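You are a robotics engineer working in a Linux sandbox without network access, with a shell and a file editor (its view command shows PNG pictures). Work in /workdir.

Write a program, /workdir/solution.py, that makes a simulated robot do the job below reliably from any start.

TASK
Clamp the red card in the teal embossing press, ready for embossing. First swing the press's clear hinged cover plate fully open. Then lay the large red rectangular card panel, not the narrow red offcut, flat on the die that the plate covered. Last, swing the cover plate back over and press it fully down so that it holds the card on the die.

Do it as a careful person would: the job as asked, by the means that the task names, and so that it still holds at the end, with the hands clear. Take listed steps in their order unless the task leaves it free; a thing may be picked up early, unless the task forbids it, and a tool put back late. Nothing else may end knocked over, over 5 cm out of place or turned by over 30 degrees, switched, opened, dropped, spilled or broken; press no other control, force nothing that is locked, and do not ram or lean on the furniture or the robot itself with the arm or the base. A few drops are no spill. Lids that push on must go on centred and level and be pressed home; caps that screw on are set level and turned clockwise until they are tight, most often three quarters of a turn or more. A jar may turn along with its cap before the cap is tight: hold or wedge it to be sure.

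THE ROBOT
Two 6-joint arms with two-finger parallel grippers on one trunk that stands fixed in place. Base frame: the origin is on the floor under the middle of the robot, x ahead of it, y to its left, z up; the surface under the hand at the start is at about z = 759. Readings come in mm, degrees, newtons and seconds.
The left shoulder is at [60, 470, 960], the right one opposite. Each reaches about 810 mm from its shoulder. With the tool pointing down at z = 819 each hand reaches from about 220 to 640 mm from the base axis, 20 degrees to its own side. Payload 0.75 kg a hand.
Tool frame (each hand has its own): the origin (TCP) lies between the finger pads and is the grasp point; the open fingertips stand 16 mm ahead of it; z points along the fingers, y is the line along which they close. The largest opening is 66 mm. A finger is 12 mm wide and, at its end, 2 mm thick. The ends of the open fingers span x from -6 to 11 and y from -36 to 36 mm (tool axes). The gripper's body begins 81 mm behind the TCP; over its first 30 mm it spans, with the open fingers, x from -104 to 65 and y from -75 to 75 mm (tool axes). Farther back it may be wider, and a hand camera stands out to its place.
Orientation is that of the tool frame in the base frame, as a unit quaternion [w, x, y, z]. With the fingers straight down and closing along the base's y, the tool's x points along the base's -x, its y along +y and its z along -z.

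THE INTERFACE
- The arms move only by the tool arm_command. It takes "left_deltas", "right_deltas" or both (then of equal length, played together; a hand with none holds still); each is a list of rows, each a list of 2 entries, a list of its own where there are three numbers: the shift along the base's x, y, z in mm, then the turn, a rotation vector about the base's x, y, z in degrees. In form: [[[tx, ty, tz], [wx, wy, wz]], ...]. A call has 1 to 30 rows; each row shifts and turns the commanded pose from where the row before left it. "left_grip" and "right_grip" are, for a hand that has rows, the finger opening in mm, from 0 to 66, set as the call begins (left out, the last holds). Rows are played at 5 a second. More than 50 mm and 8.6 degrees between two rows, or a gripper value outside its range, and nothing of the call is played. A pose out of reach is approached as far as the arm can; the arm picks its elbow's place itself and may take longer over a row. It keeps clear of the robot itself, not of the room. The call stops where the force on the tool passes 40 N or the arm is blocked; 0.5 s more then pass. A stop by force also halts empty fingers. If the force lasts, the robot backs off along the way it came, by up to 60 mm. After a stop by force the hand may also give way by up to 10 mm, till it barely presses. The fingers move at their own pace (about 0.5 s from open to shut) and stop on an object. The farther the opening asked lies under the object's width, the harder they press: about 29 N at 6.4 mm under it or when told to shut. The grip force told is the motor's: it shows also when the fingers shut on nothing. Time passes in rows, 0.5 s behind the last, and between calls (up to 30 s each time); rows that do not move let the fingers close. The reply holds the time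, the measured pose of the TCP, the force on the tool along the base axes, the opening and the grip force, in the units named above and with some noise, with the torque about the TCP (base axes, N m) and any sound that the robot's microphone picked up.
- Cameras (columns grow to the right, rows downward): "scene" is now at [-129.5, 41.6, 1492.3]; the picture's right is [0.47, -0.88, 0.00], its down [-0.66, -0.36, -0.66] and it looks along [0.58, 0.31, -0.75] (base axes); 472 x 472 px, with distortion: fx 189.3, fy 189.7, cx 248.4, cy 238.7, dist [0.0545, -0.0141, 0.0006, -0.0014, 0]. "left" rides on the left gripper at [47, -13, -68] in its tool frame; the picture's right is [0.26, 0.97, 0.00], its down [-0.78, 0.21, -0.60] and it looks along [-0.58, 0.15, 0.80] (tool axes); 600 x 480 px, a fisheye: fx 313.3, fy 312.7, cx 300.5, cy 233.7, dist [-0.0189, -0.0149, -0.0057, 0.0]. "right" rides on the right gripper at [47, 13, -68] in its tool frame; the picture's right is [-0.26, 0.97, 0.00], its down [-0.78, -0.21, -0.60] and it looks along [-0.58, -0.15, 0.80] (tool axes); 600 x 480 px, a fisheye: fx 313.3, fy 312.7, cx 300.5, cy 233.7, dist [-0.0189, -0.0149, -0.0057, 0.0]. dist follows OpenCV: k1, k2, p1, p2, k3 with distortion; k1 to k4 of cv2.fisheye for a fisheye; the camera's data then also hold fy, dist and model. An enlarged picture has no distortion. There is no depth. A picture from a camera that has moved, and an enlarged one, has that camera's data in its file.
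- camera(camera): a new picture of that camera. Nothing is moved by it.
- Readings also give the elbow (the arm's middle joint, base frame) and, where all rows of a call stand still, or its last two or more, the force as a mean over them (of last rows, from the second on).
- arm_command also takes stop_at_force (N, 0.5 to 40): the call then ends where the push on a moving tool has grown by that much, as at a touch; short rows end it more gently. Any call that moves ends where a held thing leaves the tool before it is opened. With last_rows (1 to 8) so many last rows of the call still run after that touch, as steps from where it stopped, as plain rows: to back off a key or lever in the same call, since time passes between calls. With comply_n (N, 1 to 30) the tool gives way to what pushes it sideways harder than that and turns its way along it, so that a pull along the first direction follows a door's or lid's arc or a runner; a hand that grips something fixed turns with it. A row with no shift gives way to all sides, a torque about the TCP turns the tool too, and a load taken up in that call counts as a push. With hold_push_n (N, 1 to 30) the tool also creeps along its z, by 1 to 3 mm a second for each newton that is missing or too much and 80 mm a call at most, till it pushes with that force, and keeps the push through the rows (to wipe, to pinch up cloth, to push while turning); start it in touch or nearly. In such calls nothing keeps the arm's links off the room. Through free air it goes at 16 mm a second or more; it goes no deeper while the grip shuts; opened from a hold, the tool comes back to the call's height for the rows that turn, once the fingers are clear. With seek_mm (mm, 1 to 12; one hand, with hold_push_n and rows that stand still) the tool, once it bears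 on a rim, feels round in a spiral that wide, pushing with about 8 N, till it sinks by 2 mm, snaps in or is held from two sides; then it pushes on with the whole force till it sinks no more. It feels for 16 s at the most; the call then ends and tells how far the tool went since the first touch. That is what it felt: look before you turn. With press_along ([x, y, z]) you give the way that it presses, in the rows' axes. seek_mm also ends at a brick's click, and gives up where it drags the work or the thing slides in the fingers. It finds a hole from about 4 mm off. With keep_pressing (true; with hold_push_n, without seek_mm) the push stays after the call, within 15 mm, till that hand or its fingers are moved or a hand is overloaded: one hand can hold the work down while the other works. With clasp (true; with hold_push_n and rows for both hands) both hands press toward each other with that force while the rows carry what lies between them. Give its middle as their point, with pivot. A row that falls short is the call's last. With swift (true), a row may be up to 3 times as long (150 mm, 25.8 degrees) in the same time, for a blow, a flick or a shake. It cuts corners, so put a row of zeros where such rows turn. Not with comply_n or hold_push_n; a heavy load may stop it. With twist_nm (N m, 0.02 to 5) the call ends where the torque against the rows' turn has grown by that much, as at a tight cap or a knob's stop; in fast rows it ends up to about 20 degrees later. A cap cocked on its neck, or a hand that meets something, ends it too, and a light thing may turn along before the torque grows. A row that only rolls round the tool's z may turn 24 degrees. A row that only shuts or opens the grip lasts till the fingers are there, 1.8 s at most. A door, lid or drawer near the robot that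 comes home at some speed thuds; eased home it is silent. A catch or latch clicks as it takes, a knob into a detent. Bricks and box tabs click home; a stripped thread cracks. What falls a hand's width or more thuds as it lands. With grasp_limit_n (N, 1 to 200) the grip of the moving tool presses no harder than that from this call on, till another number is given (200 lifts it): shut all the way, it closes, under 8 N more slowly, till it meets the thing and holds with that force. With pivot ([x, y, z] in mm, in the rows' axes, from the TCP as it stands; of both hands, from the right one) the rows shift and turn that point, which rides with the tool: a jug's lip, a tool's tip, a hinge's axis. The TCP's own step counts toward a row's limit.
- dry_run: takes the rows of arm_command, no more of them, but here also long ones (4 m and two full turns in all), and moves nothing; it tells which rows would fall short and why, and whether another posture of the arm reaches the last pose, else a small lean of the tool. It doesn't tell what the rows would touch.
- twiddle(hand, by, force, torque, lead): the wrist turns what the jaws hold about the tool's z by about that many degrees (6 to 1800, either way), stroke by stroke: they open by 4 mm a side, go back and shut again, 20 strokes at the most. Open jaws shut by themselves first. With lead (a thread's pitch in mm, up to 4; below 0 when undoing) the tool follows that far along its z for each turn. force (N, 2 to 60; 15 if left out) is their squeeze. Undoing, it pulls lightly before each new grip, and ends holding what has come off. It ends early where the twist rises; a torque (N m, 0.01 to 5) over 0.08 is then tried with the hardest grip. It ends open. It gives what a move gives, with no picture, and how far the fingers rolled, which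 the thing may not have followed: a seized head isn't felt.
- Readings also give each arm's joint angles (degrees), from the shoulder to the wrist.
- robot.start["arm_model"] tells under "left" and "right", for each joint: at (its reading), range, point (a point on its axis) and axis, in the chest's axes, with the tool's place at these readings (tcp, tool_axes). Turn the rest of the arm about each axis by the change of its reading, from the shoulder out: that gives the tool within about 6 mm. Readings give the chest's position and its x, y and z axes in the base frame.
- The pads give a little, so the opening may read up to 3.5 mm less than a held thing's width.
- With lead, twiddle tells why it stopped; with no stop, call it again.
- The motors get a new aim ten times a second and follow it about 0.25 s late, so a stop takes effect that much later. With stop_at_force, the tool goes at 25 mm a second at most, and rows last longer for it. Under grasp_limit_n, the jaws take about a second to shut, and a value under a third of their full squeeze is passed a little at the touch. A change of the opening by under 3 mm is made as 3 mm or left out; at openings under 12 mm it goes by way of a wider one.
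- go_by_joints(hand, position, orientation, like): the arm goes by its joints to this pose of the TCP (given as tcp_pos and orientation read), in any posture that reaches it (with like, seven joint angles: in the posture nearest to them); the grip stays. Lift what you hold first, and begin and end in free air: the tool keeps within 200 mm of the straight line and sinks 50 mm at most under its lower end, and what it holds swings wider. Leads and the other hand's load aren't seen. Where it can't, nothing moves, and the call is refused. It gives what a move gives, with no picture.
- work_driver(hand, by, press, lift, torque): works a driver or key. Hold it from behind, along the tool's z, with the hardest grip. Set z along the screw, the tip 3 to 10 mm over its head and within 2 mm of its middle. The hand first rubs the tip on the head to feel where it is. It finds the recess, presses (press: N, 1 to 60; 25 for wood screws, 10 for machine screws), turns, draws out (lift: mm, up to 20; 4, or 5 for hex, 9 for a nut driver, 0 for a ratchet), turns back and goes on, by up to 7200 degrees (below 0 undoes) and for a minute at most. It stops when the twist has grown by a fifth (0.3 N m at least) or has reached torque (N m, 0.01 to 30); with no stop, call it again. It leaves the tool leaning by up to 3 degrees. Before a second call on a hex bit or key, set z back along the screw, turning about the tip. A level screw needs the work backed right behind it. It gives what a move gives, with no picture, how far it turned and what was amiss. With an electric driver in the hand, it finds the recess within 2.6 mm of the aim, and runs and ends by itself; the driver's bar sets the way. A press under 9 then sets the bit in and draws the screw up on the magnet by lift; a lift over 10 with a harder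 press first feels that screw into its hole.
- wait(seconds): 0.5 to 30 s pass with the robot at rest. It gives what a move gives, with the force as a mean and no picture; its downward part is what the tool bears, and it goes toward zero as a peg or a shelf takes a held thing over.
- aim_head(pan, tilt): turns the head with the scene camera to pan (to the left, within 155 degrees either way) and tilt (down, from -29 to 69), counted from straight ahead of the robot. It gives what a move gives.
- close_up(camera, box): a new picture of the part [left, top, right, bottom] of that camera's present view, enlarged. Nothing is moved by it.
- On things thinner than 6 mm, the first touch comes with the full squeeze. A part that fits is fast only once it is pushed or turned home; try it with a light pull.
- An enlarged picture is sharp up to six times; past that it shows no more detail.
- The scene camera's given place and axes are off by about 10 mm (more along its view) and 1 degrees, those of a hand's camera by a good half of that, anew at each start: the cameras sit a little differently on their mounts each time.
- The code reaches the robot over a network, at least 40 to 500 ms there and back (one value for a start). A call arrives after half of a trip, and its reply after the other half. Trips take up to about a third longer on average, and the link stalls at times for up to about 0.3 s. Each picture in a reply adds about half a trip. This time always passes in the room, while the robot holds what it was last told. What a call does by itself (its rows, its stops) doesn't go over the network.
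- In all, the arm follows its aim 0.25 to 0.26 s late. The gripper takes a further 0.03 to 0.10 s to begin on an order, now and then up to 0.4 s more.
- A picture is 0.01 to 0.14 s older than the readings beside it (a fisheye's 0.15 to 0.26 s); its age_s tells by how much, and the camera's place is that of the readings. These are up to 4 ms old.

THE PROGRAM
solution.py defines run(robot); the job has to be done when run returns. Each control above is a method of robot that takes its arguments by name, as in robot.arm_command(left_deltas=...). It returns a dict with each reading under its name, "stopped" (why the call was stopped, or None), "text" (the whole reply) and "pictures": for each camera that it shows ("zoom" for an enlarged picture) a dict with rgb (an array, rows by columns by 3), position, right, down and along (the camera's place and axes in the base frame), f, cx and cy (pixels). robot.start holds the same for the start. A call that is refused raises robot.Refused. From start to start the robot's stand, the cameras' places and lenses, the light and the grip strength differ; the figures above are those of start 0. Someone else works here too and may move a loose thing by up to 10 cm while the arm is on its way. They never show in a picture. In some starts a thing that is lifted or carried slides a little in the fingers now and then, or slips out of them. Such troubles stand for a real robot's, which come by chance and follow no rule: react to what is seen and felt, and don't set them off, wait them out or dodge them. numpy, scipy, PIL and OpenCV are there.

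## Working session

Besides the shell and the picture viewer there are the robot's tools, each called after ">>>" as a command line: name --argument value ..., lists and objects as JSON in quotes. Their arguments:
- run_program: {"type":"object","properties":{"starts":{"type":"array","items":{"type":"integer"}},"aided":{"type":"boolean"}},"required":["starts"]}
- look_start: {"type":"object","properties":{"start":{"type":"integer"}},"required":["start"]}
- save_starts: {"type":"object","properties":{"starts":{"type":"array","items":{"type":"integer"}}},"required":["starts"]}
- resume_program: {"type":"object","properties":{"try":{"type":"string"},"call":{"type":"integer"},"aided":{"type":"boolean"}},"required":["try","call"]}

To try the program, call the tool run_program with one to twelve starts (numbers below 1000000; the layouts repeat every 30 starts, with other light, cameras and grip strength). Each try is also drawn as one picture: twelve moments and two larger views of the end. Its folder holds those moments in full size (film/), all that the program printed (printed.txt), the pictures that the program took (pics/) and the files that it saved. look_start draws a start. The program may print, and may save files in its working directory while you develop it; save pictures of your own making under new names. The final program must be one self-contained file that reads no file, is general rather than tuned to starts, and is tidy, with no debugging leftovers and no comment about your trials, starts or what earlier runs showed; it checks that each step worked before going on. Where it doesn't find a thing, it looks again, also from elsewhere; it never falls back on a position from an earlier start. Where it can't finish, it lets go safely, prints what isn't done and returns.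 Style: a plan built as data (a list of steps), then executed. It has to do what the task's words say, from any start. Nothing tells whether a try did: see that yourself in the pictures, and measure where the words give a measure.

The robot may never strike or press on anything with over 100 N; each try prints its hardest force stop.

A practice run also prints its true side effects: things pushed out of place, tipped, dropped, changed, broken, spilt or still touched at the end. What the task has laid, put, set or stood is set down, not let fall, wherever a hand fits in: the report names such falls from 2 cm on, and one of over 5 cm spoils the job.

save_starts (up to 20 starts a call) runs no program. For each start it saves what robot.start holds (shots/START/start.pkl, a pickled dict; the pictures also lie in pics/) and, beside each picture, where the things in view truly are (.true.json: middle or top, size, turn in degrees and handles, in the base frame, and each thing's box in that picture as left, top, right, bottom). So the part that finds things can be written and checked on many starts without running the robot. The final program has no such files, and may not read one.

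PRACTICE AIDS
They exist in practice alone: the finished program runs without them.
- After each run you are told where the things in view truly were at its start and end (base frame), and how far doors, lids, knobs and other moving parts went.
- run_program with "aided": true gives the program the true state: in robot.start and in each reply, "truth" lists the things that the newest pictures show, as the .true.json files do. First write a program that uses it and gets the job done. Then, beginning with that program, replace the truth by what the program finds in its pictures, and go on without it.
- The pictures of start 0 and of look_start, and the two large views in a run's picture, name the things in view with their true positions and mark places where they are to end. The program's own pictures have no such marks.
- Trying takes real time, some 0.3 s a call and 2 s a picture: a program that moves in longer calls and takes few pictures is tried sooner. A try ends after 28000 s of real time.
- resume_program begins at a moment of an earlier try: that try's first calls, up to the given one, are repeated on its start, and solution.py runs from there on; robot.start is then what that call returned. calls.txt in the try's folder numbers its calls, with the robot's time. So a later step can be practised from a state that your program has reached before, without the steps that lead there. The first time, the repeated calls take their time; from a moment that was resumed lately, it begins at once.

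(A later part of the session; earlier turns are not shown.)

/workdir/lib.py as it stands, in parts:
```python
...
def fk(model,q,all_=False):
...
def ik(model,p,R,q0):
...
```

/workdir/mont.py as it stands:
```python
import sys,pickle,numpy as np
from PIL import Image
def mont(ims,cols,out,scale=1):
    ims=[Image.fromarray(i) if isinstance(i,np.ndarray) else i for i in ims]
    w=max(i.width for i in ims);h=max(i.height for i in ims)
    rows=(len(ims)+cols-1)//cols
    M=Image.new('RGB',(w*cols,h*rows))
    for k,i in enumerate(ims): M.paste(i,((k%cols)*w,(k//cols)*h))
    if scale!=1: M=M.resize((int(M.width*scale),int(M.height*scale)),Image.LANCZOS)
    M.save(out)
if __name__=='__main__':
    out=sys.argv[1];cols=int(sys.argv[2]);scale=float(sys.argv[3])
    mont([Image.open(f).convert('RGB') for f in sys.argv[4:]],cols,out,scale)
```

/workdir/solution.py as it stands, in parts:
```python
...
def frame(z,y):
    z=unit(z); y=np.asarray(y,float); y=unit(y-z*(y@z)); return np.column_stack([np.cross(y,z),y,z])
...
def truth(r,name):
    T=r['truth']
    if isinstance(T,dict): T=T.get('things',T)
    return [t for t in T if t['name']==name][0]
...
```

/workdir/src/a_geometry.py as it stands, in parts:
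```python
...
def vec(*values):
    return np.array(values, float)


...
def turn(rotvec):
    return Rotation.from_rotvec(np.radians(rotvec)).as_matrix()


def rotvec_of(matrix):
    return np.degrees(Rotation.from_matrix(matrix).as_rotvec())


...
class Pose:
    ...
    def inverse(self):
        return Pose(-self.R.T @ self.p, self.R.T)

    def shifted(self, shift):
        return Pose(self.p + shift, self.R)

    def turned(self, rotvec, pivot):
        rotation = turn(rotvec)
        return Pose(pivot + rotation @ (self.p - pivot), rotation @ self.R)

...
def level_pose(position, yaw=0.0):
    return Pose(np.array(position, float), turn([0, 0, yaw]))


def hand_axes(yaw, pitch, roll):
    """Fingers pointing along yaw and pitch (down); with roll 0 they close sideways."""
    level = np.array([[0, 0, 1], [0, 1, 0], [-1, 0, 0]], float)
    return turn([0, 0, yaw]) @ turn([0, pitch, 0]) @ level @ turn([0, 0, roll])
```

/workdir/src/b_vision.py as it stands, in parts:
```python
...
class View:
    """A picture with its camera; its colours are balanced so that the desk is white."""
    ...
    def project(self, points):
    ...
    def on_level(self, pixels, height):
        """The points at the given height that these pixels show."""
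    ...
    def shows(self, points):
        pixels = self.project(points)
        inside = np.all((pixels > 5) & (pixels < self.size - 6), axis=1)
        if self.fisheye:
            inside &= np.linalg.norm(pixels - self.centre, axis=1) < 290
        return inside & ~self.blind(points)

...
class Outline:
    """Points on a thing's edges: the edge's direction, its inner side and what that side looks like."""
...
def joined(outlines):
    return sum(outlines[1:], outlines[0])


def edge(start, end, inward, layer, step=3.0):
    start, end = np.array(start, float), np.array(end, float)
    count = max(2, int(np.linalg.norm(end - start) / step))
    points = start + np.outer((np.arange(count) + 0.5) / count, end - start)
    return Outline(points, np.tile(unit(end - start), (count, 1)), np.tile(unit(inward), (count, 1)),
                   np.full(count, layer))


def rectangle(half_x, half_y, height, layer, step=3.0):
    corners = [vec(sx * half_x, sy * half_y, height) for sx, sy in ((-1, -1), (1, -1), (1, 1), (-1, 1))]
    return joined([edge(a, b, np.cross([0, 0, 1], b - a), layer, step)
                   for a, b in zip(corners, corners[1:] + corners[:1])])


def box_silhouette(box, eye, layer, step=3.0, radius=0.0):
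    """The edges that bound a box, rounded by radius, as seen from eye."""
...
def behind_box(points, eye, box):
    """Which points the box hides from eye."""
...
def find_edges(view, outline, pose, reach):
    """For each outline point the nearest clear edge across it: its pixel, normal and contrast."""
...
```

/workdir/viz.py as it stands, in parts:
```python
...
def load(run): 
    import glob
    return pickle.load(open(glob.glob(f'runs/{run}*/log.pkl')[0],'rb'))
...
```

View /workdir/pics/m.png

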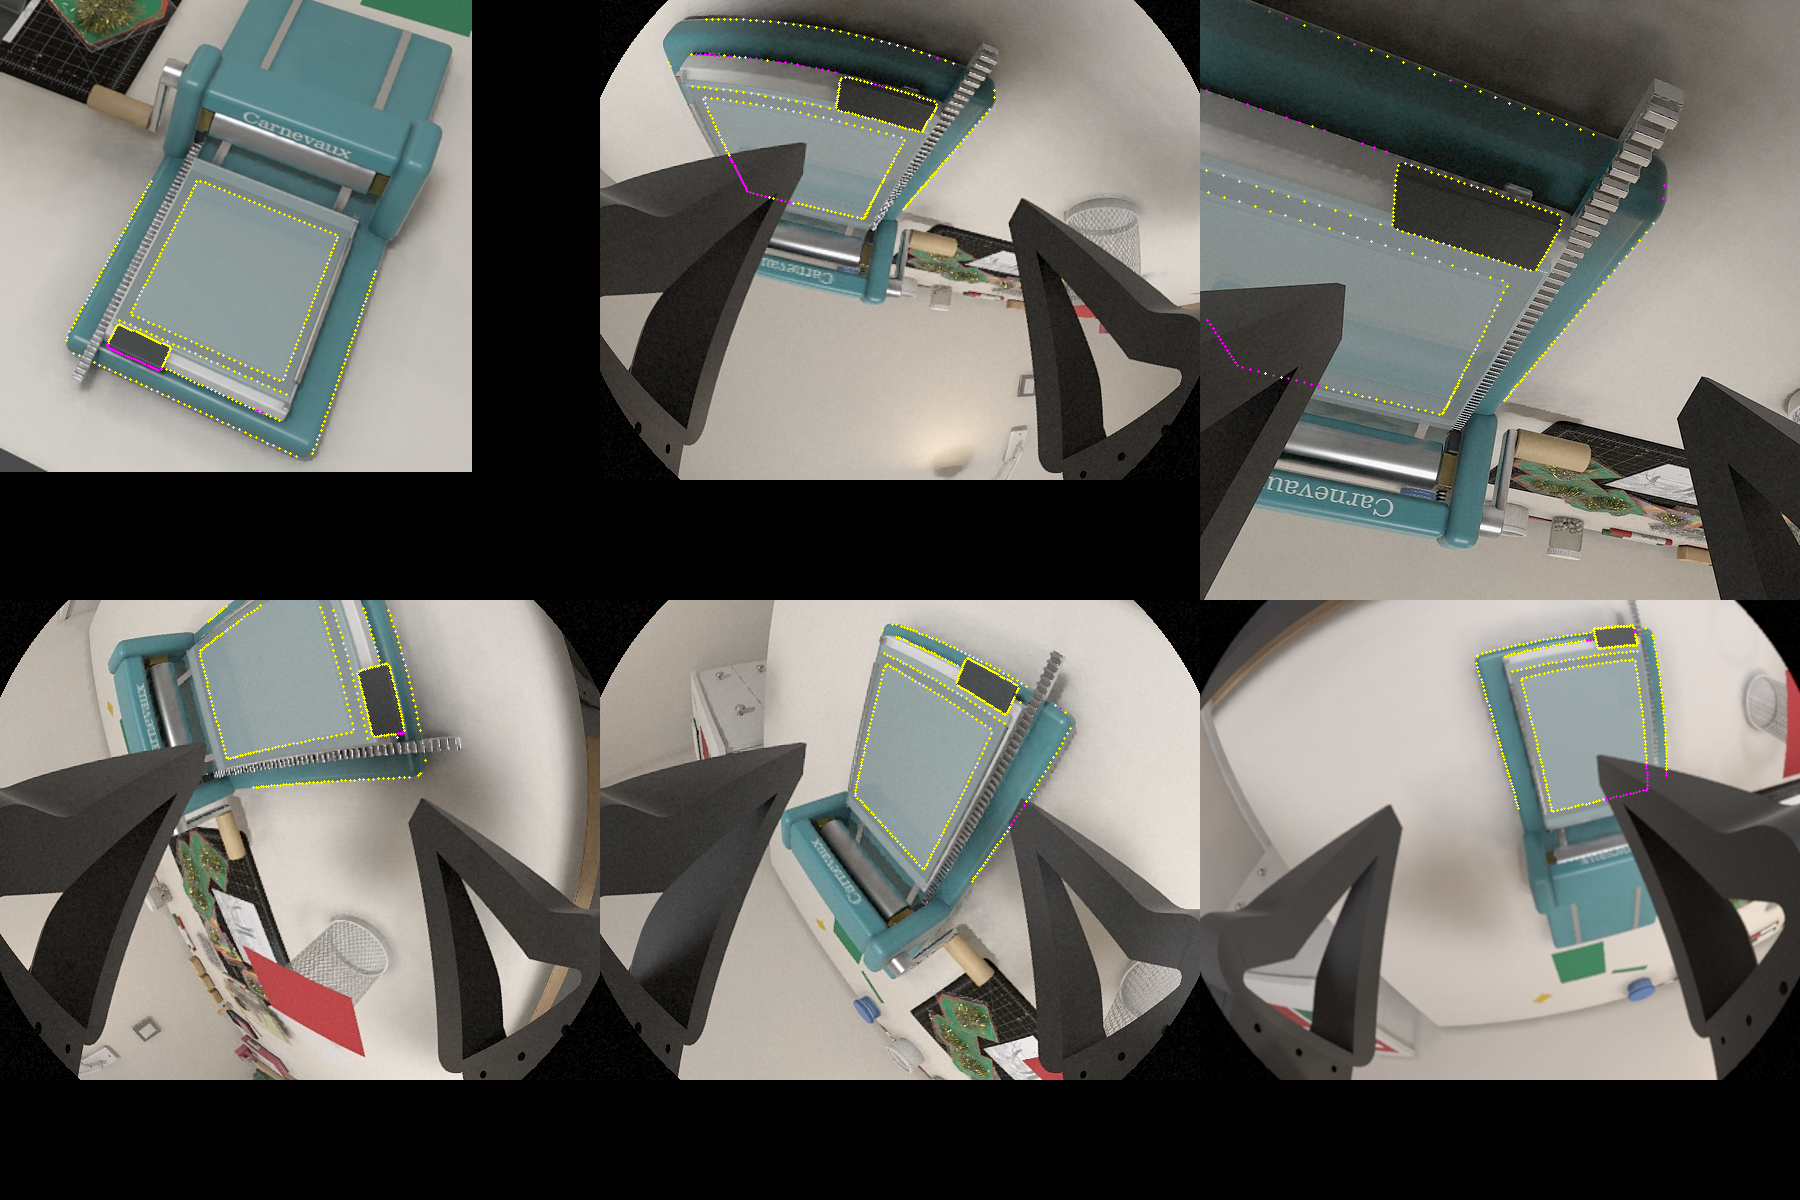

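```bash
cd /workdir; cat > kin.py <<'E'
from dev import *
from lib import fk,ik
M=pickle.load(open('shots/0/start.pkl','rb'))['arm_model']
np.set_printoptions(precision=0,suppress=True,linewidth=150)
def follow(side,poses,q=None,n=6,show=True):
    m=M[side];q=np.array(m['at']) if q is None else q;cur=Pose(*fk(m,q));u,_,vt=np.linalg.svd(cur.R);cur.R=u@vt
    for name,P in poses:
        w=rotvec_of(P.R@cur.R.T);worst=0;m6=999;q0=q
        for t in np.linspace(0,1,n+1)[1:]:
            q,e=ik(m,cur.p+(P.p-cur.p)*t,turn(w*t)@cur.R,q);worst=max(worst,e);m6=min(m6,abs(q[5]))
        cur=P
        if show: print(f'  {name:8s}',q[[0,1,3,4,5,6]],'err %.0f'%worst,'min|j6| %.0f'%m6,'wrist',P.p-200*P.R[:,2])
    return q
if __name__=='__main__':
  for y0 in(-30,70):
    print('right',y0);O=vec(405,y0,799)
    for yaw,pitch in((35,35),(45,30)):
        T=Pose(O+[-108,25,8],hand_axes(yaw,pitch,-90))
        ps=[('park',Pose(vec(330,-300,1020),hand_axes(0,90,0))),('over',T.shifted([0,-30,100])),('tab',T)]
        for a in(45,90,108): ps.append((str(a),Pose(T.turned([a,0,0],O+[0,-64,3]).p,hand_axes(yaw,pitch,-90+a))))
        follow('right',ps)
    print('left',y0)
    for yaw in(-45,-55):
        C=Pose(vec(400-60,y0+280+45,857),hand_axes(yaw,0,90));D=Pose(O+[-60,45,35],hand_axes(yaw,12,90))
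        follow('left',[('park',Pose(vec(350,y0+380,1050),hand_axes(0,90,0))),('over',Pose(C.p+[0,30,100],hand_axes(yaw,30,90))),('pre',C.shifted(-50*C.R[:,2])),('card',C),('up',C.shifted([0,0,50])),('over',D.shifted([0,0,60])),('die',D),('steep',Pose(D.p,hand_axes(yaw,40,90)))])
E
python3 kin.py
```

```text
right -30
  park     [ 32.  -7. 106.   0.  81.  32.] err 0 min|j6| 81 wrist [ 330. -300. 1220.]
  over     [ 73.  16. 118. -94.  31.  29.] err 0 min|j6| 31 wrist [ 163. -129. 1022.]
  tab      [  75.   35.  112. -112.   34.   51.] err 0 min|j6| 31 wrist [163. -99. 922.]
  45       [  73.   22.  119. -105.   32.   87.] err 0 min|j6| 32 wrist [ 163. -129.  983.]
  90       [  70.   11.  132. -112.   30.  136.] err 0 min|j6| 30 wrist [ 163. -193. 1006.]
  108      [  68.    8.  138. -120.   30.  161.] err 0 min|j6| 30 wrist [ 163. -220. 1000.]
  park     [ 32.  -7. 106.   0.  81.  32.] err 0 min|j6| 81 wrist [ 330. -300. 1220.]
  over     [  70.   15.  124. -126.   27.   52.] err 0 min|j6| 27 wrist [ 175. -157. 1007.]
  tab      [  72.   35.  117. -139.   36.   69.] err 0 min|j6| 29 wrist [ 175. -127.  907.]
  45       [  70.   22.  124. -135.   31.  108.] err 0 min|j6| 31 wrist [ 175. -157.  968.]
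  90       [  65.   10.  137. -144.   31.  159.] err 0 min|j6| 31 wrist [ 175. -221.  991.]
  108      [  64.    8.  141. -143.   31.  175.] err 9 min|j6| 31 wrist [ 175. -249.  985.]
left -30
  park     [ 22.  -9. 102.   0.  87.  22.] err 0 min|j6| 87 wrist [ 350.  350. 1250.]
  over     [  15.  -29.  151.   70.   23. -175.] err 31 min|j6| 10 wrist [ 218.  447. 1057.]
  pre      [  34.  -64.  178.   83.    1. -175.] err 143 min|j6| 1 wrist [163. 472. 857.]
  card     [  13.   41.  158.  -34. -105. -100.] err 147 min|j6| 0 wrist [199. 436. 857.]
  up       [ 14.  26. 162. -32. -97. -94.] err 2 min|j6| 97 wrist [199. 436. 907.]
  over     [  65.   29.  121.   26.  -50. -103.] err 0 min|j6| 50 wrist [207. 153. 936.]
  die      [ 65.  39. 118.  24. -57. -99.] err 0 min|j6| 51 wrist [207. 153. 876.]
  steep    [  63.   29.  111.   58.  -16. -135.] err 0 min|j6| 16 wrist [237. 123. 963.]
  park     [ 22.  -9. 102.   0.  87.  22.] err 0 min|j6| 87 wrist [ 350.  350. 1250.]
  over     [  11.  -26.  147.   63.   33. -175.] err 44 min|j6| 20 wrist [ 241.  467. 1057.]
  pre      [  31.  -65.  178.   80.    8. -175.] err 156 min|j6| 7 wrist [197. 500. 857.]
  card     [  27.  -26.  153.   76.   14. -175.] err 174 min|j6| 2 wrist [225. 459. 857.]
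  up       [  25.  -33.  154.   77.   17. -175.] err 167 min|j6| 15 wrist [225. 459. 907.]
  over     [ 60.  28. 122.   6. -49. -93.] err 140 min|j6| 3 wrist [233. 175. 936.]
  die      [ 60.  39. 120.   5. -57. -92.] err 0 min|j6| 50 wrist [233. 175. 876.]
  steep    [  59.   28.  112.   16.  -11. -104.] err 0 min|j6| 11 wrist [257. 141. 963.]
right 70
  park     [ 32.  -7. 106.   0.  81.  32.] err 0 min|j6| 81 wrist [ 330. -300. 1220.]
  over     [ 77.  31.  93. -76.  34.  10.] err 0 min|j6| 34 wrist [ 163.  -29. 1022.]
  tab      [ 78.  47.  85. -87.  34.  25.] err 0 min|j6| 34 wrist [163.   1. 922.]
  45       [ 77.  35.  94. -83.  33.  64.] err 0 min|j6| 33 wrist [163. -29. 983.]
  90       [ 75.  23. 110. -92.  32. 118.] err 0 min|j6| 32 wrist [ 163.  -93. 1006.]
  108      [ 74.  21. 117. -99.  31. 143.] err 0 min|j6| 31 wrist [ 163. -120. 1000.]
  park     [ 32.  -7. 106.   0.  81.  32.] err 0 min|j6| 81 wrist [ 330. -300. 1220.]
  over     [  74.   28.  101. -101.   26.   28.] err 0 min|j6| 26 wrist [ 175.  -57. 1007.]
  tab      [  75.   45.   92. -116.   29.   45.] err 0 min|j6| 26 wrist [175. -27. 907.]
  45       [  74.   33.  101. -112.   27.   85.] err 0 min|j6| 27 wrist [175. -57. 968.]
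  90       [  72.   22.  116. -122.   27.  140.] err 0 min|j6| 27 wrist [ 175. -121.  991.]
  108      [  70.   20.  122. -130.   29.  165.] err 0 min|j6| 28 wrist [ 175. -149.  985.]
left 70
  park     [  4. -13. 106.  -0.  87.   4.] err 0 min|j6| 87 wrist [ 350.  450. 1250.]
  over     [ -11.  -31.  148.   57.   43. -175.] err 55 min|j6| 31 wrist [ 218.  547. 1057.]
  pre      [   6.  -66.  178.   75.   19. -175.] err 153 min|j6| 16 wrist [163. 572. 857.]
  card     [  18.  -65.  178.   79.    8. -175.] err 162 min|j6| 8 wrist [199. 536. 857.]
  up       [  18.  -71.  178.   81.    9. -175.] err 158 min|j6| 9 wrist [199. 536. 907.]
  over     [ 56.  21. 140.  12. -59. -94.] err 134 min|j6| 3 wrist [207. 253. 936.]
  die      [ 56.  35. 137.  11. -70. -92.] err 0 min|j6| 61 wrist [207. 253. 876.]
  steep    [  54.   19.  131.   20.  -21. -103.] err 0 min|j6| 21 wrist [237. 223. 963.]
  park     [  4. -13. 106.  -0.  87.   4.] err 0 min|j6| 87 wrist [ 350.  450. 1250.]
  over     [ -11.  -27.  143.   52.   51. -175.] err 71 min|j6| 38 wrist [ 241.  567. 1057.]
  pre      [   6.  -67.  178.   73.   22. -175.] err 173 min|j6| 21 wrist [197. 600. 857.]
  card     [  18.  -65.  178.   77.   13. -175.] err 177 min|j6| 13 wrist [225. 559. 857.]
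  up       [  17.  -71.  178.   79.   14. -175.] err 173 min|j6| 13 wrist [225. 559. 907.]
  over     [  51.    4.  125.   83.    1. -175.] err 146 min|j6| 1 wrist [233. 275. 936.]
  die      [  54.   35.  138. -175.   70.   88.] err 125 min|j6| 0 wrist [233. 275. 876.]
  steep    [  53.   19.  131. -175.   20.   84.] err 20 min|j6| 20 wrist [257. 241. 963.]
```

```bash
cd /workdir; cat > src/c_models.py <<'E'


# ---------------------------------------------------------------- shapes of the things

DESK_Z = 759.0
DIE_HEIGHT = 40.0                       # above the desk

# The press, from the middle of the die's top: x toward the rollers, y away from the hinge.
DIE_HALF = vec(72, 56)
BASE = ((-103, -91, -35), (353, 91, -13.7))
BED = ((-95.6, -66, -10.7), (95.6, 66, -3))
HOUSING = ((78, -98, -40), (175, 98, 73))
RACK = ((-137, 65, -15), (120, 75, -4))
TAB = ((-106.2, 20.3, 0.8), (-86.7, 60.2, 4.6))
HINGE = vec(0, -64, 3)
OPEN_ANGLE = 108.0

CARD_HALF = vec(66.5, 51)
TIP_X, TIP_Z = 3.2, 16.0                # middle of a fingertip in the tool frame


def cover_at(angle):
    """The cover's pose in the press's frame."""
    return level_pose([0, 0, 0]).turned([angle, 0, 0], HINGE)


def grown(box, margin):
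    return vec(*box[0]) - margin, vec(*box[1]) + margin


def moved(outline, pose):
    return Outline(pose(outline.points), outline.along @ pose.R.T, outline.inward @ pose.R.T, outline.layer)


def tab_outline(eye, angle):
    cover = cover_at(angle)
    return moved(box_silhouette(TAB, cover.inverse()(eye), DARK, 1.5, radius=0.5), cover)


def press_outline(eye, angle=None):
    """The press's plain edges; with the tab as well where the cover's angle is known."""
    base = box_silhouette(BASE, eye, TEAL, 4, radius=6)
    base = base[(base.points[:, 0] < 70) & ~behind_box(base.points, eye, grown(BED, 3))]
    bed = box_silhouette(BED, eye, RED, 3, radius=1)
    mat = rectangle(80, 63, -0.5, DARK, 4)
    ends = bed + mat
    outline = base + ends[np.abs(ends.along[:, 1]) > 0.5] + rectangle(*DIE_HALF, 0, LIGHT, 4)
    if angle is not None:
        local = cover_at(angle).inverse()
        outline = outline[~behind_box(local(outline.points), local(eye), grown(TAB, 1.5))] + tab_outline(eye, angle)
    return outline[~behind_box(outline.points, eye, HOUSING) & ~behind_box(outline.points, eye, RACK)]


def card_outline(eye):
    return rectangle(*CARD_HALF, 0, RED, 3)


def finger_lines(opening, side):
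    """A fingertip's corners, and the directions in which the finger's edges run back from them."""
    y = side * opening / 2
    return ((vec(-1.7, y, TIP_Z), vec(-0.36, side * 0.1, -1)),
            (vec(8.1, y + side * 2.1, TIP_Z), vec(0.2, side * 0.42, -1)))


def finger_outline(opening):
    edges = []
    for side in (-1, 1):
        (inner, back), (outer, flank) = finger_lines(opening, side)
        edges += [edge(inner + [1.2, 0, 0], inner + [8.6, 0, 0], [0, 0, -1], DARK, 0.8),
                  edge(inner + 2 * back, inner + 50 * back, [1, side, 0], DARK, 2),
                  edge(outer + 2 * flank, outer + 28 * flank, [-1, 0, -1], DARK, 1.5)]
    return joined(edges)


def finger_mask(view, tool, opening):
    """The part of a hand's picture that its fingers fill."""
    mask = np.zeros(view.rgb.shape[:2], np.uint8)
    for side in (-1, 1):
        points = [corner + length * direction * [1, spread, 1] for corner, direction in finger_lines(opening, side)
                  for length in range(0, 76, 5) for spread in (1, 1.5)]
        cv2.fillConvexPoly(mask, cv2.convexHull(np.rint(view.project(tool(points))).astype(np.int32)), 1)
    return cv2.dilate(mask, np.ones((13, 13), np.uint8)) > 0
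E
cat > src/d_robot.py <<'E'


# ---------------------------------------------------------------- the robot

class Trouble(Exception):
    """A step did not go as it should."""


class Hand:
    """One arm. Poses are true ones: the motors' readings, corrected by what the hand's camera last saw."""

    def __init__(self, robot, side):
        self.robot, self.side = robot, side
        self.sign = 1 if side == "left" else -1
        self.model = robot.start["arm_model"][side]
        self.mount = level_pose([0, 0, 0])          # the tool as the camera sees it, from the tool as read
        self.shift_error, self.turn_error = np.zeros(3), np.eye(3)
        self.take(robot.start)

    def take(self, reply):
        w, x, y, z = reply[f"{self.side}_orientation"]
        self.read = Pose(vec(*reply[f"{self.side}_tcp_pos"]), Rotation.from_quat([x, y, z, w]).as_matrix())
        self.joints = vec(*reply[f"{self.side}_joint angles"])
        self.force = vec(*reply[f"{self.side}_wrist_force"])
        self.opening = reply[f"{self.side}_opening"]
        return reply

    @property
    def pose(self):
        return Pose(self.read.p + self.shift_error, self.turn_error @ self.read.R)

    def as_read(self, pose):
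        return Pose(pose.p - self.shift_error, self.turn_error.T @ pose.R)

    def correct(self, true_pose):
        self.shift_error, self.turn_error = true_pose.p - self.read.p, true_pose.R @ self.read.R.T

    def rows_through(self, poses, step, degrees):
        rows, last = [], self.read
        for pose in map(self.as_read, poses):
            shift, rotation = pose.p - last.p, rotvec_of(pose.R @ last.R.T)
            count = int(np.ceil(max(np.linalg.norm(shift) / step, np.linalg.norm(rotation) / degrees, 1e-6)))
            rows += [[(shift / count).tolist(), (rotation / count).tolist()]] * count
            last = pose
        return rows

    def play(self, rows, grip=None, **options):
        if grip is not None:
            options[f"{self.side}_grip"] = float(grip)
        for first in range(0, len(rows), 30):
            reply = self.take(self.robot.arm_command(**{f"{self.side}_deltas": rows[first:first + 30]}, **options))
            if reply["stopped"]:
                return reply["stopped"]
        return None

    def move(self, *poses, step=30.0, degrees=7.0, rest=0, **options):
        stopped = self.play(self.rows_through(poses, step, degrees) + [[[0, 0, 0], [0, 0, 0]]] * rest, **options)
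        if stopped:
            raise Trouble(f"the {self.side} hand was stopped: {stopped}")

    def grip(self, opening):
        self.move(rest=3, grip=opening)

    def off(self, goal):
        return np.linalg.norm(self.pose.p - goal.p), np.linalg.norm(rotvec_of(self.pose.R @ goal.R.T))

    def settle(self, goal, within=1.0, tries=6, **options):
        """Goes to the goal and takes up what the soft joints leave over."""
        for _ in range(tries):
            distance, angle = self.off(goal)
            if distance < within and angle < within:
                return
            self.move(goal, rest=1, **options)
        if max(self.off(goal)) > within + 5:
            raise Trouble(f"the {self.side} hand does not get to its place")

    def view(self):
        """A picture from the hand, with the camera where it is believed to be truly."""
        self.move(rest=2)
        view = View(self.robot.camera(camera=self.side)["pictures"][self.side])
        view.camera = self.pose @ self.mount.inverse() @ self.read.inverse() @ view.camera
        return view

    def calibrate_camera(self):
        """Finds from the fingers in the picture how the camera sits on its mount."""
        view = self.view()
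        seen, match = fit(view, lambda eye: finger_outline(self.opening), self.pose, view.camera.p,
                          (5, 5, 5, 0.6, 0.6, 0.6), search=50)
        if match > 0.9:
            self.mount = self.mount @ self.pose.inverse() @ seen
        return match > 0.9

    def locate_by(self, outline_from, thing, search=45, spread=(8, 8, 8, 3, 3, 3)):
        """Corrects the hand's pose by a thing whose pose is known; returns how well the picture matched."""
        view = self.view()
        mask = finger_mask(view, self.pose, self.opening)
        view.blind = lambda points: mask[tuple(np.clip(view.project(points), 0, view.size - 1).astype(int).T[::-1])]
        seen, match = fit(view, outline_from, thing, self.pose.p, spread, search)
        if match > 0.7:
            self.correct(thing @ seen.inverse() @ self.pose)
        return match


class Head:
    """The scene camera. Its pose is corrected by the press, which stands level on the desk."""

    def __init__(self, robot):
        self.robot = robot
        self.correction = level_pose([0, 0, 0])
        self.whole = None

    def corrected(self, picture):
        view = View(picture)
        view.camera = self.correction @ view.camera
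        return view

    def look(self):
        self.whole = self.corrected(self.robot.camera(camera="scene")["pictures"]["scene"])
        return self.whole

    def correct(self, correction):
        self.correction = correction @ self.correction
        self.whole.camera = correction @ self.whole.camera

    def zoom(self, points):
        """An enlarged picture that shows all these points."""
        pixels = self.whole.project(points)
        half = np.clip(np.ptp(pixels, axis=0).max() / 2 + 4, self.whole.size[0] / 12, self.whole.size.min() / 2)
        middle = np.clip((pixels.min(axis=0) + pixels.max(axis=0)) / 2, half, self.whole.size - half)
        box = [int(v) for v in (*(middle - half), *(middle + half))]
        return self.corrected(self.robot.close_up(camera="scene", box=box)["pictures"]["zoom"])
E
cat > src/e_find.py <<'E'


# ---------------------------------------------------------------- finding the press and the card

def corners_of(box):
    return np.array(list(itertools.product(*zip(*box))), float)


def blobs(mask, least):
    """The pixels of each patch of the mask, the largest first."""
    count, labels, stats, _ = cv2.connectedComponentsWithStats(mask.astype(np.uint8))
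    order = sorted(range(1, count), key=lambda i: -stats[i, cv2.CC_STAT_AREA])
    return [np.argwhere(labels == i)[:, ::-1] for i in order if stats[i, cv2.CC_STAT_AREA] >= least]


def rough_press(view):
    """The press's pose from the largest teal patch of the picture, or None."""
    red, green, blue = view.rgb.transpose(2, 0, 1)
    teal = (green > 1.25 * red + 0.02) & (blue > 1.25 * red + 0.02) & (blue < 1.45 * green)
    patches = blobs(cv2.morphologyEx(teal.astype(np.uint8), cv2.MORPH_CLOSE, np.ones((5, 5))), 300)
    if not patches:
        return None
    points = view.on_level(patches[0], DESK_Z + 20)[:, :2]
    length = np.linalg.svd(points - points.mean(axis=0), full_matrices=False)[2][0]
    length *= np.sign(length[0])
    ahead, aside = points @ length, points @ [-length[1], length[0]]
    near_end = np.percentile(ahead, 0.5)
    middle = np.mean(np.percentile(aside[ahead < near_end + 150], [2, 98]))
    pose = level_pose([0, 0, DESK_Z + DIE_HEIGHT], np.degrees(np.arctan2(length[1], length[0])))
    return Pose(pose([near_end - BASE[0][0], middle, 0]), pose.R)


def find_press(head, angle):
    """The press's pose, or None; the head's camera is corrected by it."""
    guess = rough_press(head.look())
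    if guess is None:
        return None
    view = head.zoom(guess(corners_of(((-130, -115, -40), (110, 115, 10)))))
    fits = [fit(view, lambda eye: press_outline(eye, angle), guess.turned([0, 0, yaw], guess.p), guess.p,
                (20, 20, 15, 1, 1, 6), search=40) for yaw in (0, -8, 8)]
    seen, match = max(fits, key=lambda found: found[1])
    if match < 0.7:
        return None
    press = level_pose(view.on_level(view.project(seen.p), DESK_Z + DIE_HEIGHT)[0], seen.yaw)
    head.correct(press @ seen.inverse())
    return press
E
cat > src/z_dev.py <<'E'


# ---- development only
import pickle, time
LOG = []
class Spy:
    def __init__(s, robot): s._r = robot; s.start = robot.start; s.Refused = robot.Refused; s.n = 0; s.truth = {}
    def __getattr__(s, name):
        f = getattr(s._r, name)
        def g(**kw):
            r = f(**kw); s.n += 1
            if 'truth' in r:
                T = r['truth']; T = T.get('things', T) if isinstance(T, dict) else T
                for t in T: s.truth[t['name']] = t
            if name in ('arm_command', 'go_by_joints'):
                for side in ('left', 'right'):
                    if side + '_deltas' in kw or kw.get('hand') == side:
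                        d = np.array(kw.get(side + '_deltas', [[[0, 0, 0]] * 2])).sum(0)
                        print(f'  #{s.n} t{r["time_s"]} {side[0]} d', np.round(d[0], 1), 'p', r[side + '_tcp_pos'], 'F', r[side + '_wrist_force'], 'op', r[side + '_opening'], 'q', np.round(r[side + '_joint angles']).astype(int)[[0,1,3,4,5,6]], r['stopped'] or '', [l for l in r['text'].split('\n') if 'sound' in l or 'short' in l or 'heard' in l] or '')
            elif name in ('camera', 'close_up') and 'truth' in r:
                c = s.truth.get('press cover plate', {}); k = s.truth.get('card panel', {}); b = s.truth.get('press bed', {})
                print(f'  #{s.n} {name} {kw["camera"]} cover', c.get('now'), 'bed', b.get('now'), 'card', k.get('centre'), k.get('yaw'), k.get('tilt'))
            return r
        return g
_fit = fit
def fit(view, outline_from, guess, pivot, spread, search=0.0):
    t = time.process_time(); P, q = _fit(view, outline_from, guess, pivot, spread, search)
    print('    fit %.2f' % q, 'shift', np.round(P(guess.inverse()(pivot)) - pivot, 1), 'turn', np.round(rotvec_of(P.R @ guess.R.T), 1), 'at', np.round(P.p, 1), '%.1fs' % (time.process_time() - t))
    ol = outline_from(P.inverse()(view.camera.p)); ol = ol[view.shows(P(ol.points))]
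    a = (255 * np.clip(view.rgb / 1.15, 0, 1) ** .7).astype(np.uint8)
    if len(ol):
        px, n, c = find_edges(view, ol, P, 3); u0 = view.project(P(ol.points))
        for u, k in zip(u0, (np.linalg.norm(px - u0, axis=1) < 1.5) & (c > .015)): cv2.circle(a, tuple(np.rint(u).astype(int).tolist()), 1, (255, 255, 0) if k else (255, 0, 255), -1)
    LOG.append(0); cv2.imwrite('fit%02d.jpg' % len(LOG), a[..., ::-1])
    return P, q
E
cat > e3.py <<'E'
def tip_pose(point,axes,opening):
    return Pose(point-axes@vec(TIP_X,opening/2,TIP_Z),axes)
def run(robot):
    robot=Spy(robot)
    L,R,H=Hand(robot,'left'),Hand(robot,'right'),Head(robot)
    R.move(Pose(vec(300,-380,1020),hand_axes(0,90,0)));L.move(Pose(vec(330,560,1050),hand_axes(0,90,0)))
    robot.aim_head(pan=15,tilt=52)
    press=find_press(H,0);print(press.p,press.yaw)
    print(R.calibrate_camera(),R.mount.p,L.calibrate_camera(),L.mount.p)
    ax=hand_axes(45,30,-90)
    def at(p,o=20,a=0): return press@tip_pose(cover_at(a)(p),hand_axes(45,30,-90+min(a,90)),o)
    hook=vec(-101.2,27.3,-6.5)
    R.move(at(hook+[-10,-40,110]),at(hook+[-15,-30,50]))
    print(R.locate_by(lambda e:press_outline(e,0),press),R.shift_error,rotvec_of(R.turn_error))
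    R.settle(at(hook+[-18,-18,14]),grip=30,within=2)
    print(R.locate_by(lambda e:press_outline(e,0),press,search=15),R.shift_error,rotvec_of(R.turn_error))
    R.grip(20)
    R.settle(at(hook+[-9,-9,0]))
    print(R.locate_by(lambda e:press_outline(e,0),press,search=15),R.shift_error,rotvec_of(R.turn_error))
    R.settle(at(hook),step=4)
    print(R.locate_by(lambda e:press_outline(e,0),press,search=0),R.shift_error,rotvec_of(R.turn_error))
    box=press(corners_of(((-130,-115,-40),(110,115,100))))
    H.zoom(box)
    for a in(4,8,12,16,22,30):
        R.move(at(hook,a=a),step=4,rest=2);H.zoom(box)
    R.move(at(hook,a=20),step=4,rest=2);H.zoom(box)
E
build(){ cat src/[a-e]_*.py src/z_dev.py $1 > solution.py; }; build e3.py
```

```text
(no output)
```

>>> run_program --starts '[0]' --aided true

```text
start 0: the program crashed; ended at 36 s after 31 calls; force stops 0; side effects: none; picture: runs/006_start0/film.png
truly, at the start (base frame, mm): press cover plate middle [403.0, 71.0, 801.0], turned to -0.0 degrees (shut 0.0, open 108.0); card panel middle [400.0, 350.0, 857.0], turned -90.0 degrees; die of the embossing press top [405.0, 70.0, 799.0], turned -90.0 degrees; floating hinge of the press cover middle [405.0, 6.0, 801.0], slid to -0.3 (shut 0.0, open 1.0); press bed middle [405.0, 72.0, 794.0], slid to 0.0 (shut 0.0, open 250.0); roller bearings middle [530.0, 70.0, 823.0], slid to -0.0 (shut 0.0, open 3.0); press roller middle [530.0, 70.0, 820.0], turned to -0.0 degrees (shut 0.0, open 360.0); embossing press middle [530.0, 70.0, 815.0], turned -90.0 degrees; pen pot middle [400.0, 350.0, 808.0], turned -90.0 degrees; press crank middle [530.0, 196.0, 809.0], turned to 0.0 degrees (shut 0.0, open 1800.0)
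truly, at the end (base frame, mm): press cover plate middle [403.0, 71.0, 801.0], turned to -0.0 degrees (shut 0.0, open 108.0); card panel middle [400.0, 350.0, 857.0], turned -90.0 degrees; die of the embossing press top [405.0, 70.0, 799.0], turned -90.0 degrees; press bed middle [405.0, 72.0, 794.0], slid to 0.0 (shut 0.0, open 250.0); floating hinge of the press cover middle [405.0, 6.0, 801.0], slid to -0.3 (shut 0.0, open 1.0); press roller middle [530.0, 70.0, 820.0], turned to -0.0 degrees (shut 0.0, open 360.0); roller bearings middle [530.0, 70.0, 823.0], slid to -0.0 (shut 0.0, open 3.0); embossing press middle [530.0, 70.0, 815.0], turned -90.0 degrees; press crank middle [530.0, 196.0, 809.0], turned to 0.0 degrees (shut 0.0, open 1800.0); pen pot middle [400.0, 350.0, 808.0], turned -90.0 degrees; paper sheet middle [581.0, 705.0, 761.0], its own corners [[560.0, 832.0, 759.0], [457.0, 738.0, 759.0], [602.0, 578.0, 762.0], [705.0, 672.0, 762.0]], 100% lying open; paper sheet middle [584.0, 710.0, 761.0], its own corners [[560.0, 836.0, 759.0], [459.0, 740.0, 759.0], [607.0, 583.0, 762.0], [709.0, 679.0, 762.0]], 100% lying open; gift tag middle [676.0, 273.0, 769.0], turned -124.0 degrees; cover of the winter card middle [648.0, 430.0, 763.0], turned to -0.0 degrees (shut 0.0, open 170.0)
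truly, parts that move: press cover plate turns from 0 (shut) to 108 (open) degrees: -0 at the start, -0 to -0 on the way, -0 at the end; floating hinge of the press cover slides from 0 (shut) to 1 (open) mm: -0.3 at the start, -0.3 to -0.3 on the way, -0.3 at the end; press bed slides from 0 (shut) to 250 (open) mm: 0 at the start, 0 to 0 on the way, 0 at the end; roller bearings slides from 0 (shut) to 3 (open) mm: -0 at the start, -0 to -0 on the way, -0 at the end; press roller turns from 0 (shut) to 360 (open) degrees: -0 at the start, -0 to -0 on the way, -0 at the end; press crank turns from 0 (shut) to 1800 (open) degrees: 0 at the start, 0 to 0 on the way, 0 at the end; cover of the winter card turns from 0 (shut) to 170 (open) degrees: -0 at the start, -0 to -0 on the way, -0 at the end
 degrees)"]
  #24 t30.1 r d [0 0 0] p [297.2, 66.7, 813.0] F [-4.1, -10.4, 7.6] op 20.0 q [  76   43  100 -125   37   56]  
  #25 camera right cover -0.0 bed 0.0 card [400.0, 350.0, 857.0] -90.0 0
    fit 0.52 shift [ 5.7  8.1 -0.5] turn [5.6 2.6 3. ] at [408.9  63.  791.6] 0.1s
0.5168539325842697 [-15.80688204  -1.08280503  -0.91230144] [-1.40301914  3.89223461  0.98862532]
  #26 t31.3 r d [12.6  6.9 -2.9] p [297.3, 66.8, 813.0] F [-3.9, -9.3, 6.7] op 20.0 q [  76   43  100 -125   37   56]  ["right hand out of reach, approached as far as the arm can: row 1 (row 1: the arm would meet the robot's body; short by 4.0 mm and 0.0 degrees)"]
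  #27 t32.4 r d [12.5  6.8 -2.9] p [297.7, 66.9, 812.7] F [-4.7, -11.6, 7.2] op 20.0 q [  76   43  100 -125   37   56]  ["right hand out of reach, approached as far as the arm can: row 2 (row 2: the arm would meet the robot's body; short by 4.0 mm and 0.0 degrees)"]
  #28 t33.3 r d [12.1  6.7 -2.6] p [297.8, 67.0, 812.7] F [-4.4, -10.0, 7.9] op 20.0 q [  76   43  100 -125   37   56]  ["right hand out of reach, approached as far as the arm can: row 1 (row 1: the arm would meet the robot's body; short by 3.0 mm and 0.0 degrees)"]
  #29 t34.1 r d [12.   6.6 -2.6] p [297.9, 67.1, 812.7] F [-4.3, -9.9, 8.5] op 20.0 q [  76   43  100 -125   37   56]  ["right hand out of reach, approached as far as the arm can: row 1 (row 1: the arm would meet the robot's body; short by 3.0 mm and 0.0 degrees)"]
  #30 t35.0 r d [11.9  6.5 -2.6] p [298.0, 67.2, 812.7] F [-4.7, -9.9, 7.6] op 20.0 q [  76   43  100 -125   37   56]  ["right hand out of reach, approached as far as the arm can: row 1 (row 1: the arm would meet the robot's body; short by 4.0 mm and 0.0 degrees)"]
  #31 t35.9 r d [11.8  6.4 -2.6] p [298.2, 66.4, 812.0] F [-3.9, -12.6, 7.4] op 20.0 q [  76   43  100 -124   37   55]  ["right hand out of reach, approached as far as the arm can: row 1 (row 1: the arm would meet the robot's body; short by 4.0 mm and 0.0 degrees)"]
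Traceback (most recent call last):
  File "solution.py", line 598, in run
    R.settle(at(hook),step=4)
    ~~~~~~~~^^^^^^^^^^^^^^^^^
  File "solution.py", line 441, in settle
    raise Trouble(f"the {self.side} hand does not get to its place")
<run_path>.Trouble: the right hand does not get to its place
```

```bash
cd /workdir; cut -c1-250 runs/006_start0/printed.txt | head -42; python3 mont.py pics/m.png 3 0.8 runs/006_start0/fit0[4-9].jpg
```

```text
  #1 t3.0 r d [ -49.8 -327.6   10.8] p [301.6, -378.3, 1025.1] F [12.1, 5.5, 3.7] op 66.1 q [ 20 -18 116   1  83  20]  
  #2 t5.9 l d [ -2.4 306.1 -59.9] p [326.4, 558.7, 1055.7] F [-3.6, -1.3, 2.2] op 66.1 q [-19 -15 107   0  88 -19]  
  #4 camera scene cover -0.0 bed 0.0 card [400.0, 350.0, 857.0] -90.0 0
  #5 close_up scene cover -0.0 bed 0.0 card [400.0, 350.0, 857.0] -90.0 0
    fit 0.92 shift [ 1.1 -0.  -0.7] turn [-0.2  0.5  1.7] at [403.8  47.  798.3] 0.2s
    fit 0.92 shift [ 1.1 -0.  -0.7] turn [-0.2  0.5  9.7] at [403.8  47.  798.3] 0.2s
    fit 0.92 shift [ 1.1 -0.  -0.7] turn [-0.3  0.5 -6.3] at [403.8  47.  798.3] 0.2s
[403.20879638  46.93883503 799.        ] -1.1710810559136913
  #6 t9.4 r d [0 0 0] p [300.2, -379.9, 1025.0] F [9.5, 4.9, 0.7] op 66.1 q [ 20 -19 116   1  83  20]  
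  #7 camera right cover -0.0 bed 0.0 card [400.0, 350.0, 857.0] -90.0 0
    fit 1.00 shift [-1.4  0.5 -1.4] turn [0.1 0.1 0.6] at [ 298.8 -378.8 1023.6] 0.1s
  #8 t10.8 l d [0 0 0] p [326.8, 560.0, 1054.8] F [1.1, -1.5, 2.8] op 66.1 q [-19 -15 107   0  88 -19]  
  #9 camera left cover -0.0 bed 0.0 card [400.0, 350.0, 857.0] -90.0 0
    fit 0.99 shift [-5.   2.6  2.8] turn [-0.2  0.1 -0.4] at [ 321.7  562.  1057.5] 0.1s
True [1.34840595 1.07345291 1.44942784] True [ 5.04144556  1.97925761 -2.72322472]
  #10 t16.7 r d [ -21.8  422.7 -165.8] p [276.2, 35.6, 859.1] F [-2.9, -12.9, 6.2] op 66.1 q [  76   30  109 -116   29   46]  
  #11 t17.8 r d [0 0 0] p [276.3, 36.1, 859.0] F [-2.8, -12.5, 5.6] op 66.1 q [  76   30  109 -116   29   46]  
  #12 camera right cover -0.0 bed 0.0 card [400.0, 350.0, 857.0] -90.0 0
    fit 0.72 shift [15.7  0.8  2. ] turn [ 1.4 -3.9 -1. ] at [422.9  46.8 810. ] 0.3s
0.72 [-15.80688204  -1.08280503  -0.91230144] [-1.40301914  3.89223461  0.98862532]
  #13 t19.6 r d [ 15.1  19.8 -34.9] p [292.8, 54.3, 824.2] F [-1.7, -13.7, 8.1] op 30.1 q [  76   40  104 -122   37   53]  
  #14 t20.7 r d [-1.4  1.6 -0.1] p [292.0, 57.1, 824.5] F [-1.4, -12.8, 7.1] op 30.1 q [  76   40  103 -123   37   54]  
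  #15 t21.8 r d [0 0 0] p [292.1, 57.4, 824.6] F [-1.0, -11.1, 7.1] op 30.1 q [  76   40  103 -123   37   54]  
  #16 camera right cover -0.0 bed 0.0 card [400.0, 350.0, 857.0] -90.0 0
    fit 0.69 shift [1.5 5.9 0.5] turn [-1.7 -0.2 -1.1] at [404.6  49.7 800.3] 0.1s
0.6865671641791045 [-15.80688204  -1.08280503  -0.91230144] [-1.40301914  3.89223461  0.98862532]
  #17 t23.6 r d [0 0 0] p [292.2, 57.5, 824.6] F [-0.7, -10.3, 6.0] op 20.0 q [  76   40  103 -123   37   54]  
  #18 t24.6 r d [  8.4   7.2 -14.5] p [296.8, 65.6, 812.8] F [-5.6, -15.2, 9.6] op 20.0 q [  76   43  100 -125   37   56]  
  #19 t25.5 r d [ 3.8 -0.9 -2.7] p [296.9, 65.8, 812.8] F [-5.8, -14.1, 9.9] op 20.0 q [  76   43  100 -125   37   56]  ["right hand out of reach, approached as far as the arm can: row 1 (row 1: the arm would meet the robot's body; short by 4.0 mm an
  #20 t26.4 r d [ 3.7 -1.1 -2.7] p [297.0, 66.0, 812.8] F [-4.9, -13.1, 8.7] op 20.0 q [  76   43  100 -125   37   56]  ["right hand out of reach, approached as far as the arm can: row 1 (row 1: the arm would meet the robot's body; short by 5.0 mm an
  #21 t27.3 r d [ 3.6 -1.3 -2.7] p [296.9, 66.3, 812.9] F [-4.6, -11.6, 8.0] op 20.0 q [  76   43  100 -125   37   56]  ["right hand out of reach, approached as far as the arm can: row 1 (row 1: the arm would meet the robot's body; short by 4.0 mm an
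  #22 t28.1 r d [ 3.7 -1.6 -2.8] p [297.0, 66.4, 812.9] F [-4.6, -11.3, 7.9] op 20.0 q [  76   43  100 -125   37   56]  ["right hand out of reach, approached as far as the arm can: row 1 (row 1: the arm would meet the robot's body; short by 5.0 mm an
  #23 t29.0 r d [ 3.6 -1.7 -2.8] p [297.1, 66.6, 813.0] F [-3.1, -10.4, 7.9] op 20.0 q [  76   43  100 -125   37   56]  ["right hand out of reach, approached as far as the arm can: row 1 (row 1: the arm would meet the robot's body; short by 5.0 mm an
  #24 t30.1 r d [0 0 0] p [297.2, 66.7, 813.0] F [-4.1, -10.4, 7.6] op 20.0 q [  76   43  100 -125   37   56]  
  #25 camera right cover -0.0 bed 0.0 card [400.0, 350.0, 857.0] -90.0 0
    fit 0.52 shift [ 5.7  8.1 -0.5] turn [5.6 2.6 3. ] at [408.9  63.  791.6] 0.1s
0.5168539325842697 [-15.80688204  -1.08280503  -0.91230144] [-1.40301914  3.89223461  0.98862532]
  #26 t31.3 r d [12.6  6.9 -2.9] p [297.3, 66.8, 813.0] F [-3.9, -9.3, 6.7] op 20.0 q [  76   43  100 -125   37   56]  ["right hand out of reach, approached as far as the arm can: row 1 (row 1: the arm would meet the robot's body; short by 4.0 mm and
  #27 t32.4 r d [12.5  6.8 -2.9] p [297.7, 66.9, 812.7] F [-4.7, -11.6, 7.2] op 20.0 q [  76   43  100 -125   37   56]  ["right hand out of reach, approached as far as the arm can: row 2 (row 2: the arm would meet the robot's body; short by 4.0 mm an
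  #28 t33.3 r d [12.1  6.7 -2.6] p [297.8, 67.0, 812.7] F [-4.4, -10.0, 7.9] op 20.0 q [  76   43  100 -125   37   56]  ["right hand out of reach, approached as far as the arm can: row 1 (row 1: the arm would meet the robot's body; short by 3.0 mm an
  #29 t34.1 r d [12.   6.6 -2.6] p [297.9, 67.1, 812.7] F [-4.3, -9.9, 8.5] op 20.0 q [  76   43  100 -125   37   56]  ["right hand out of reach, approached as far as the arm can: row 1 (row 1: the arm would meet the robot's body; short by 3.0 mm and
  #30 t35.0 r d [11.9  6.5 -2.6] p [298.0, 67.2, 812.7] F [-4.7, -9.9, 7.6] op 20.0 q [  76   43  100 -125   37   56]  ["right hand out of reach, approached as far as the arm can: row 1 (row 1: the arm would meet the robot's body; short by 4.0 mm and
```

View /workdir/pics/m.png

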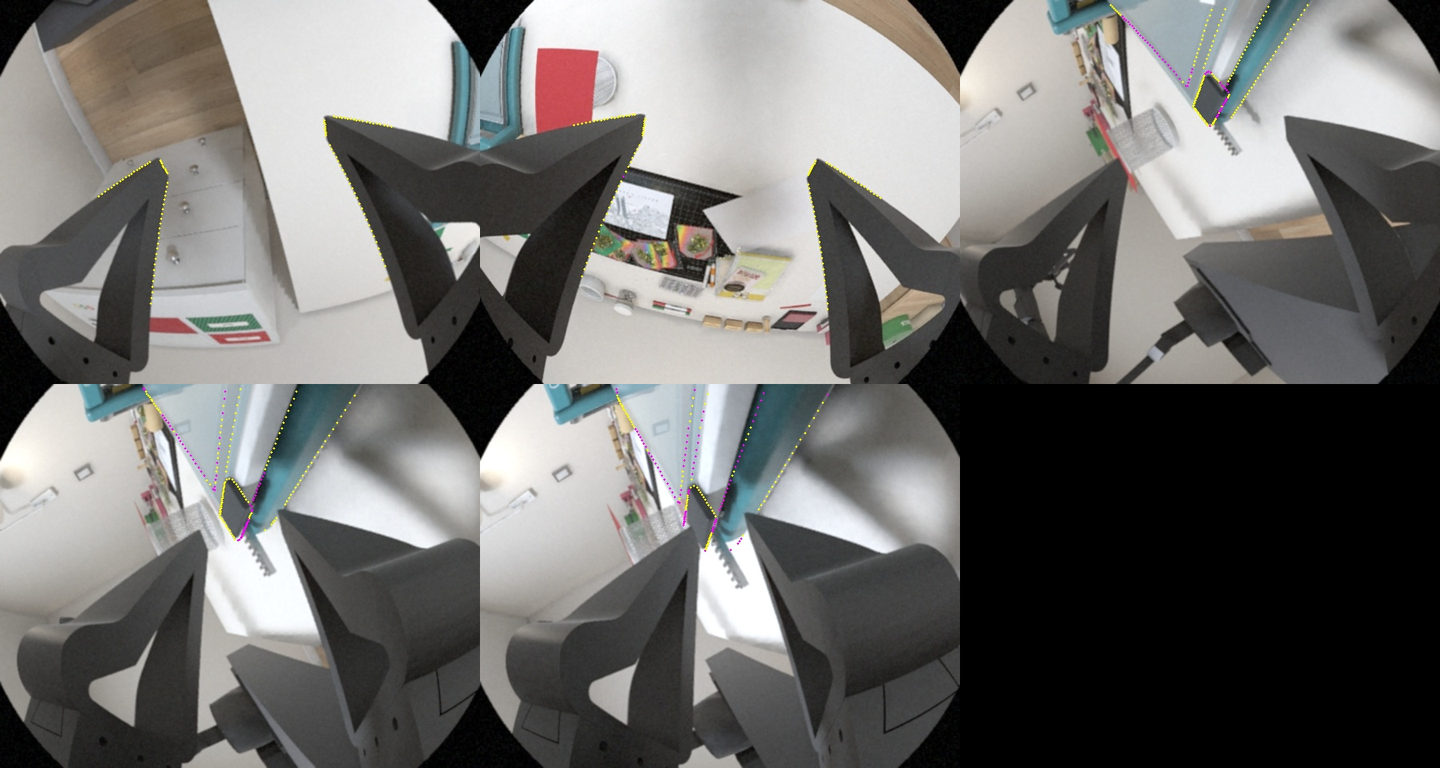

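```bash
cd /workdir; cat > e4.py <<'E'
import re
def quat(R):
    x,y,z,w=Rotation.from_matrix(R).as_quat();return [float(w),float(x),float(y),float(z)]
def dry(h,P):
    d=P.p-h.read.p;w=rotvec_of(P.R@h.read.R.T)
    t=h.robot.dry_run(**{h.side+'_deltas':[[[d[0],d[1],0],w.tolist()],[[0,0,d[2]],[0,0,0]]]})['text']
    if 'every row' in t: return '   ok  '
    m=re.findall(r"short by ([\d.]+) mm and ([\d.]+)",t)[-1]
    return '%s%3.0f/%-3.0f'%('B' if 'body' in t else 'J',float(m[0]),float(m[1]))
def run(robot):
    robot=Spy(robot)
    L,R,H=Hand(robot,'left'),Hand(robot,'right'),Head(robot)
    R.move(Pose(vec(300,-380,1020),hand_axes(0,90,0)));L.move(Pose(vec(330,560,1050),hand_axes(0,90,0)))
    for like in([75,30,0,110,-116,30,-135],[75,30,0,110,64,-30,45]):
        r=R.take(robot.go_by_joints(hand='right',position=[290,0,900],orientation=quat(hand_axes(45,30,90)),like=like))
        for x,y,z in((297,-10,800),(297,90,800),(275,-10,795),(275,90,795)):
            print('right',x,y,z,'pitch 20 25 30 35 40')
            for yaw in(25,35,45,55,65): print('  yaw',yaw,[dry(R,Pose(vec(x,y,z),hand_axes(yaw,p,90))) for p in(20,25,30,35,40)])
    R.take(robot.go_by_joints(hand='right',position=[300,-380,1020],orientation=quat(hand_axes(0,90,0)),like=[20,-18,0,116,0,83,20]))
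    for roll in(-90,90):
        L.take(robot.go_by_joints(hand='left',position=[340,250,960],orientation=quat(hand_axes(-60,5,roll)),like=[40,10,0,140,0,-70,-roll]))
        for x,y,z in((325,15,815),(325,115,815)):
            print('left',roll,x,y,z,'pitch 5 12 25 40 50')
            for yaw in(-35,-45,-60,-75): print('  yaw',yaw,[dry(L,Pose(vec(x,y,z),hand_axes(yaw,p,roll))) for p in(5,12,25,40,50)])
        for x,y,z in((325,295,850),(325,395,850),(300,430,850)):
            print('left',roll,x,y,z,'pitch -4 0 5')
            for yaw in(-35,-45,-60,-75): print('  yaw',yaw,[dry(L,Pose(vec(x,y,z),hand_axes(yaw,p,roll))) for p in(-4,0,5)])
E
cat > build.sh <<'E'
cat src/[a-y]_*.py src/z_dev.py $1 > solution.py
E
sh build.sh e4.py
```

```text
(no output)
```

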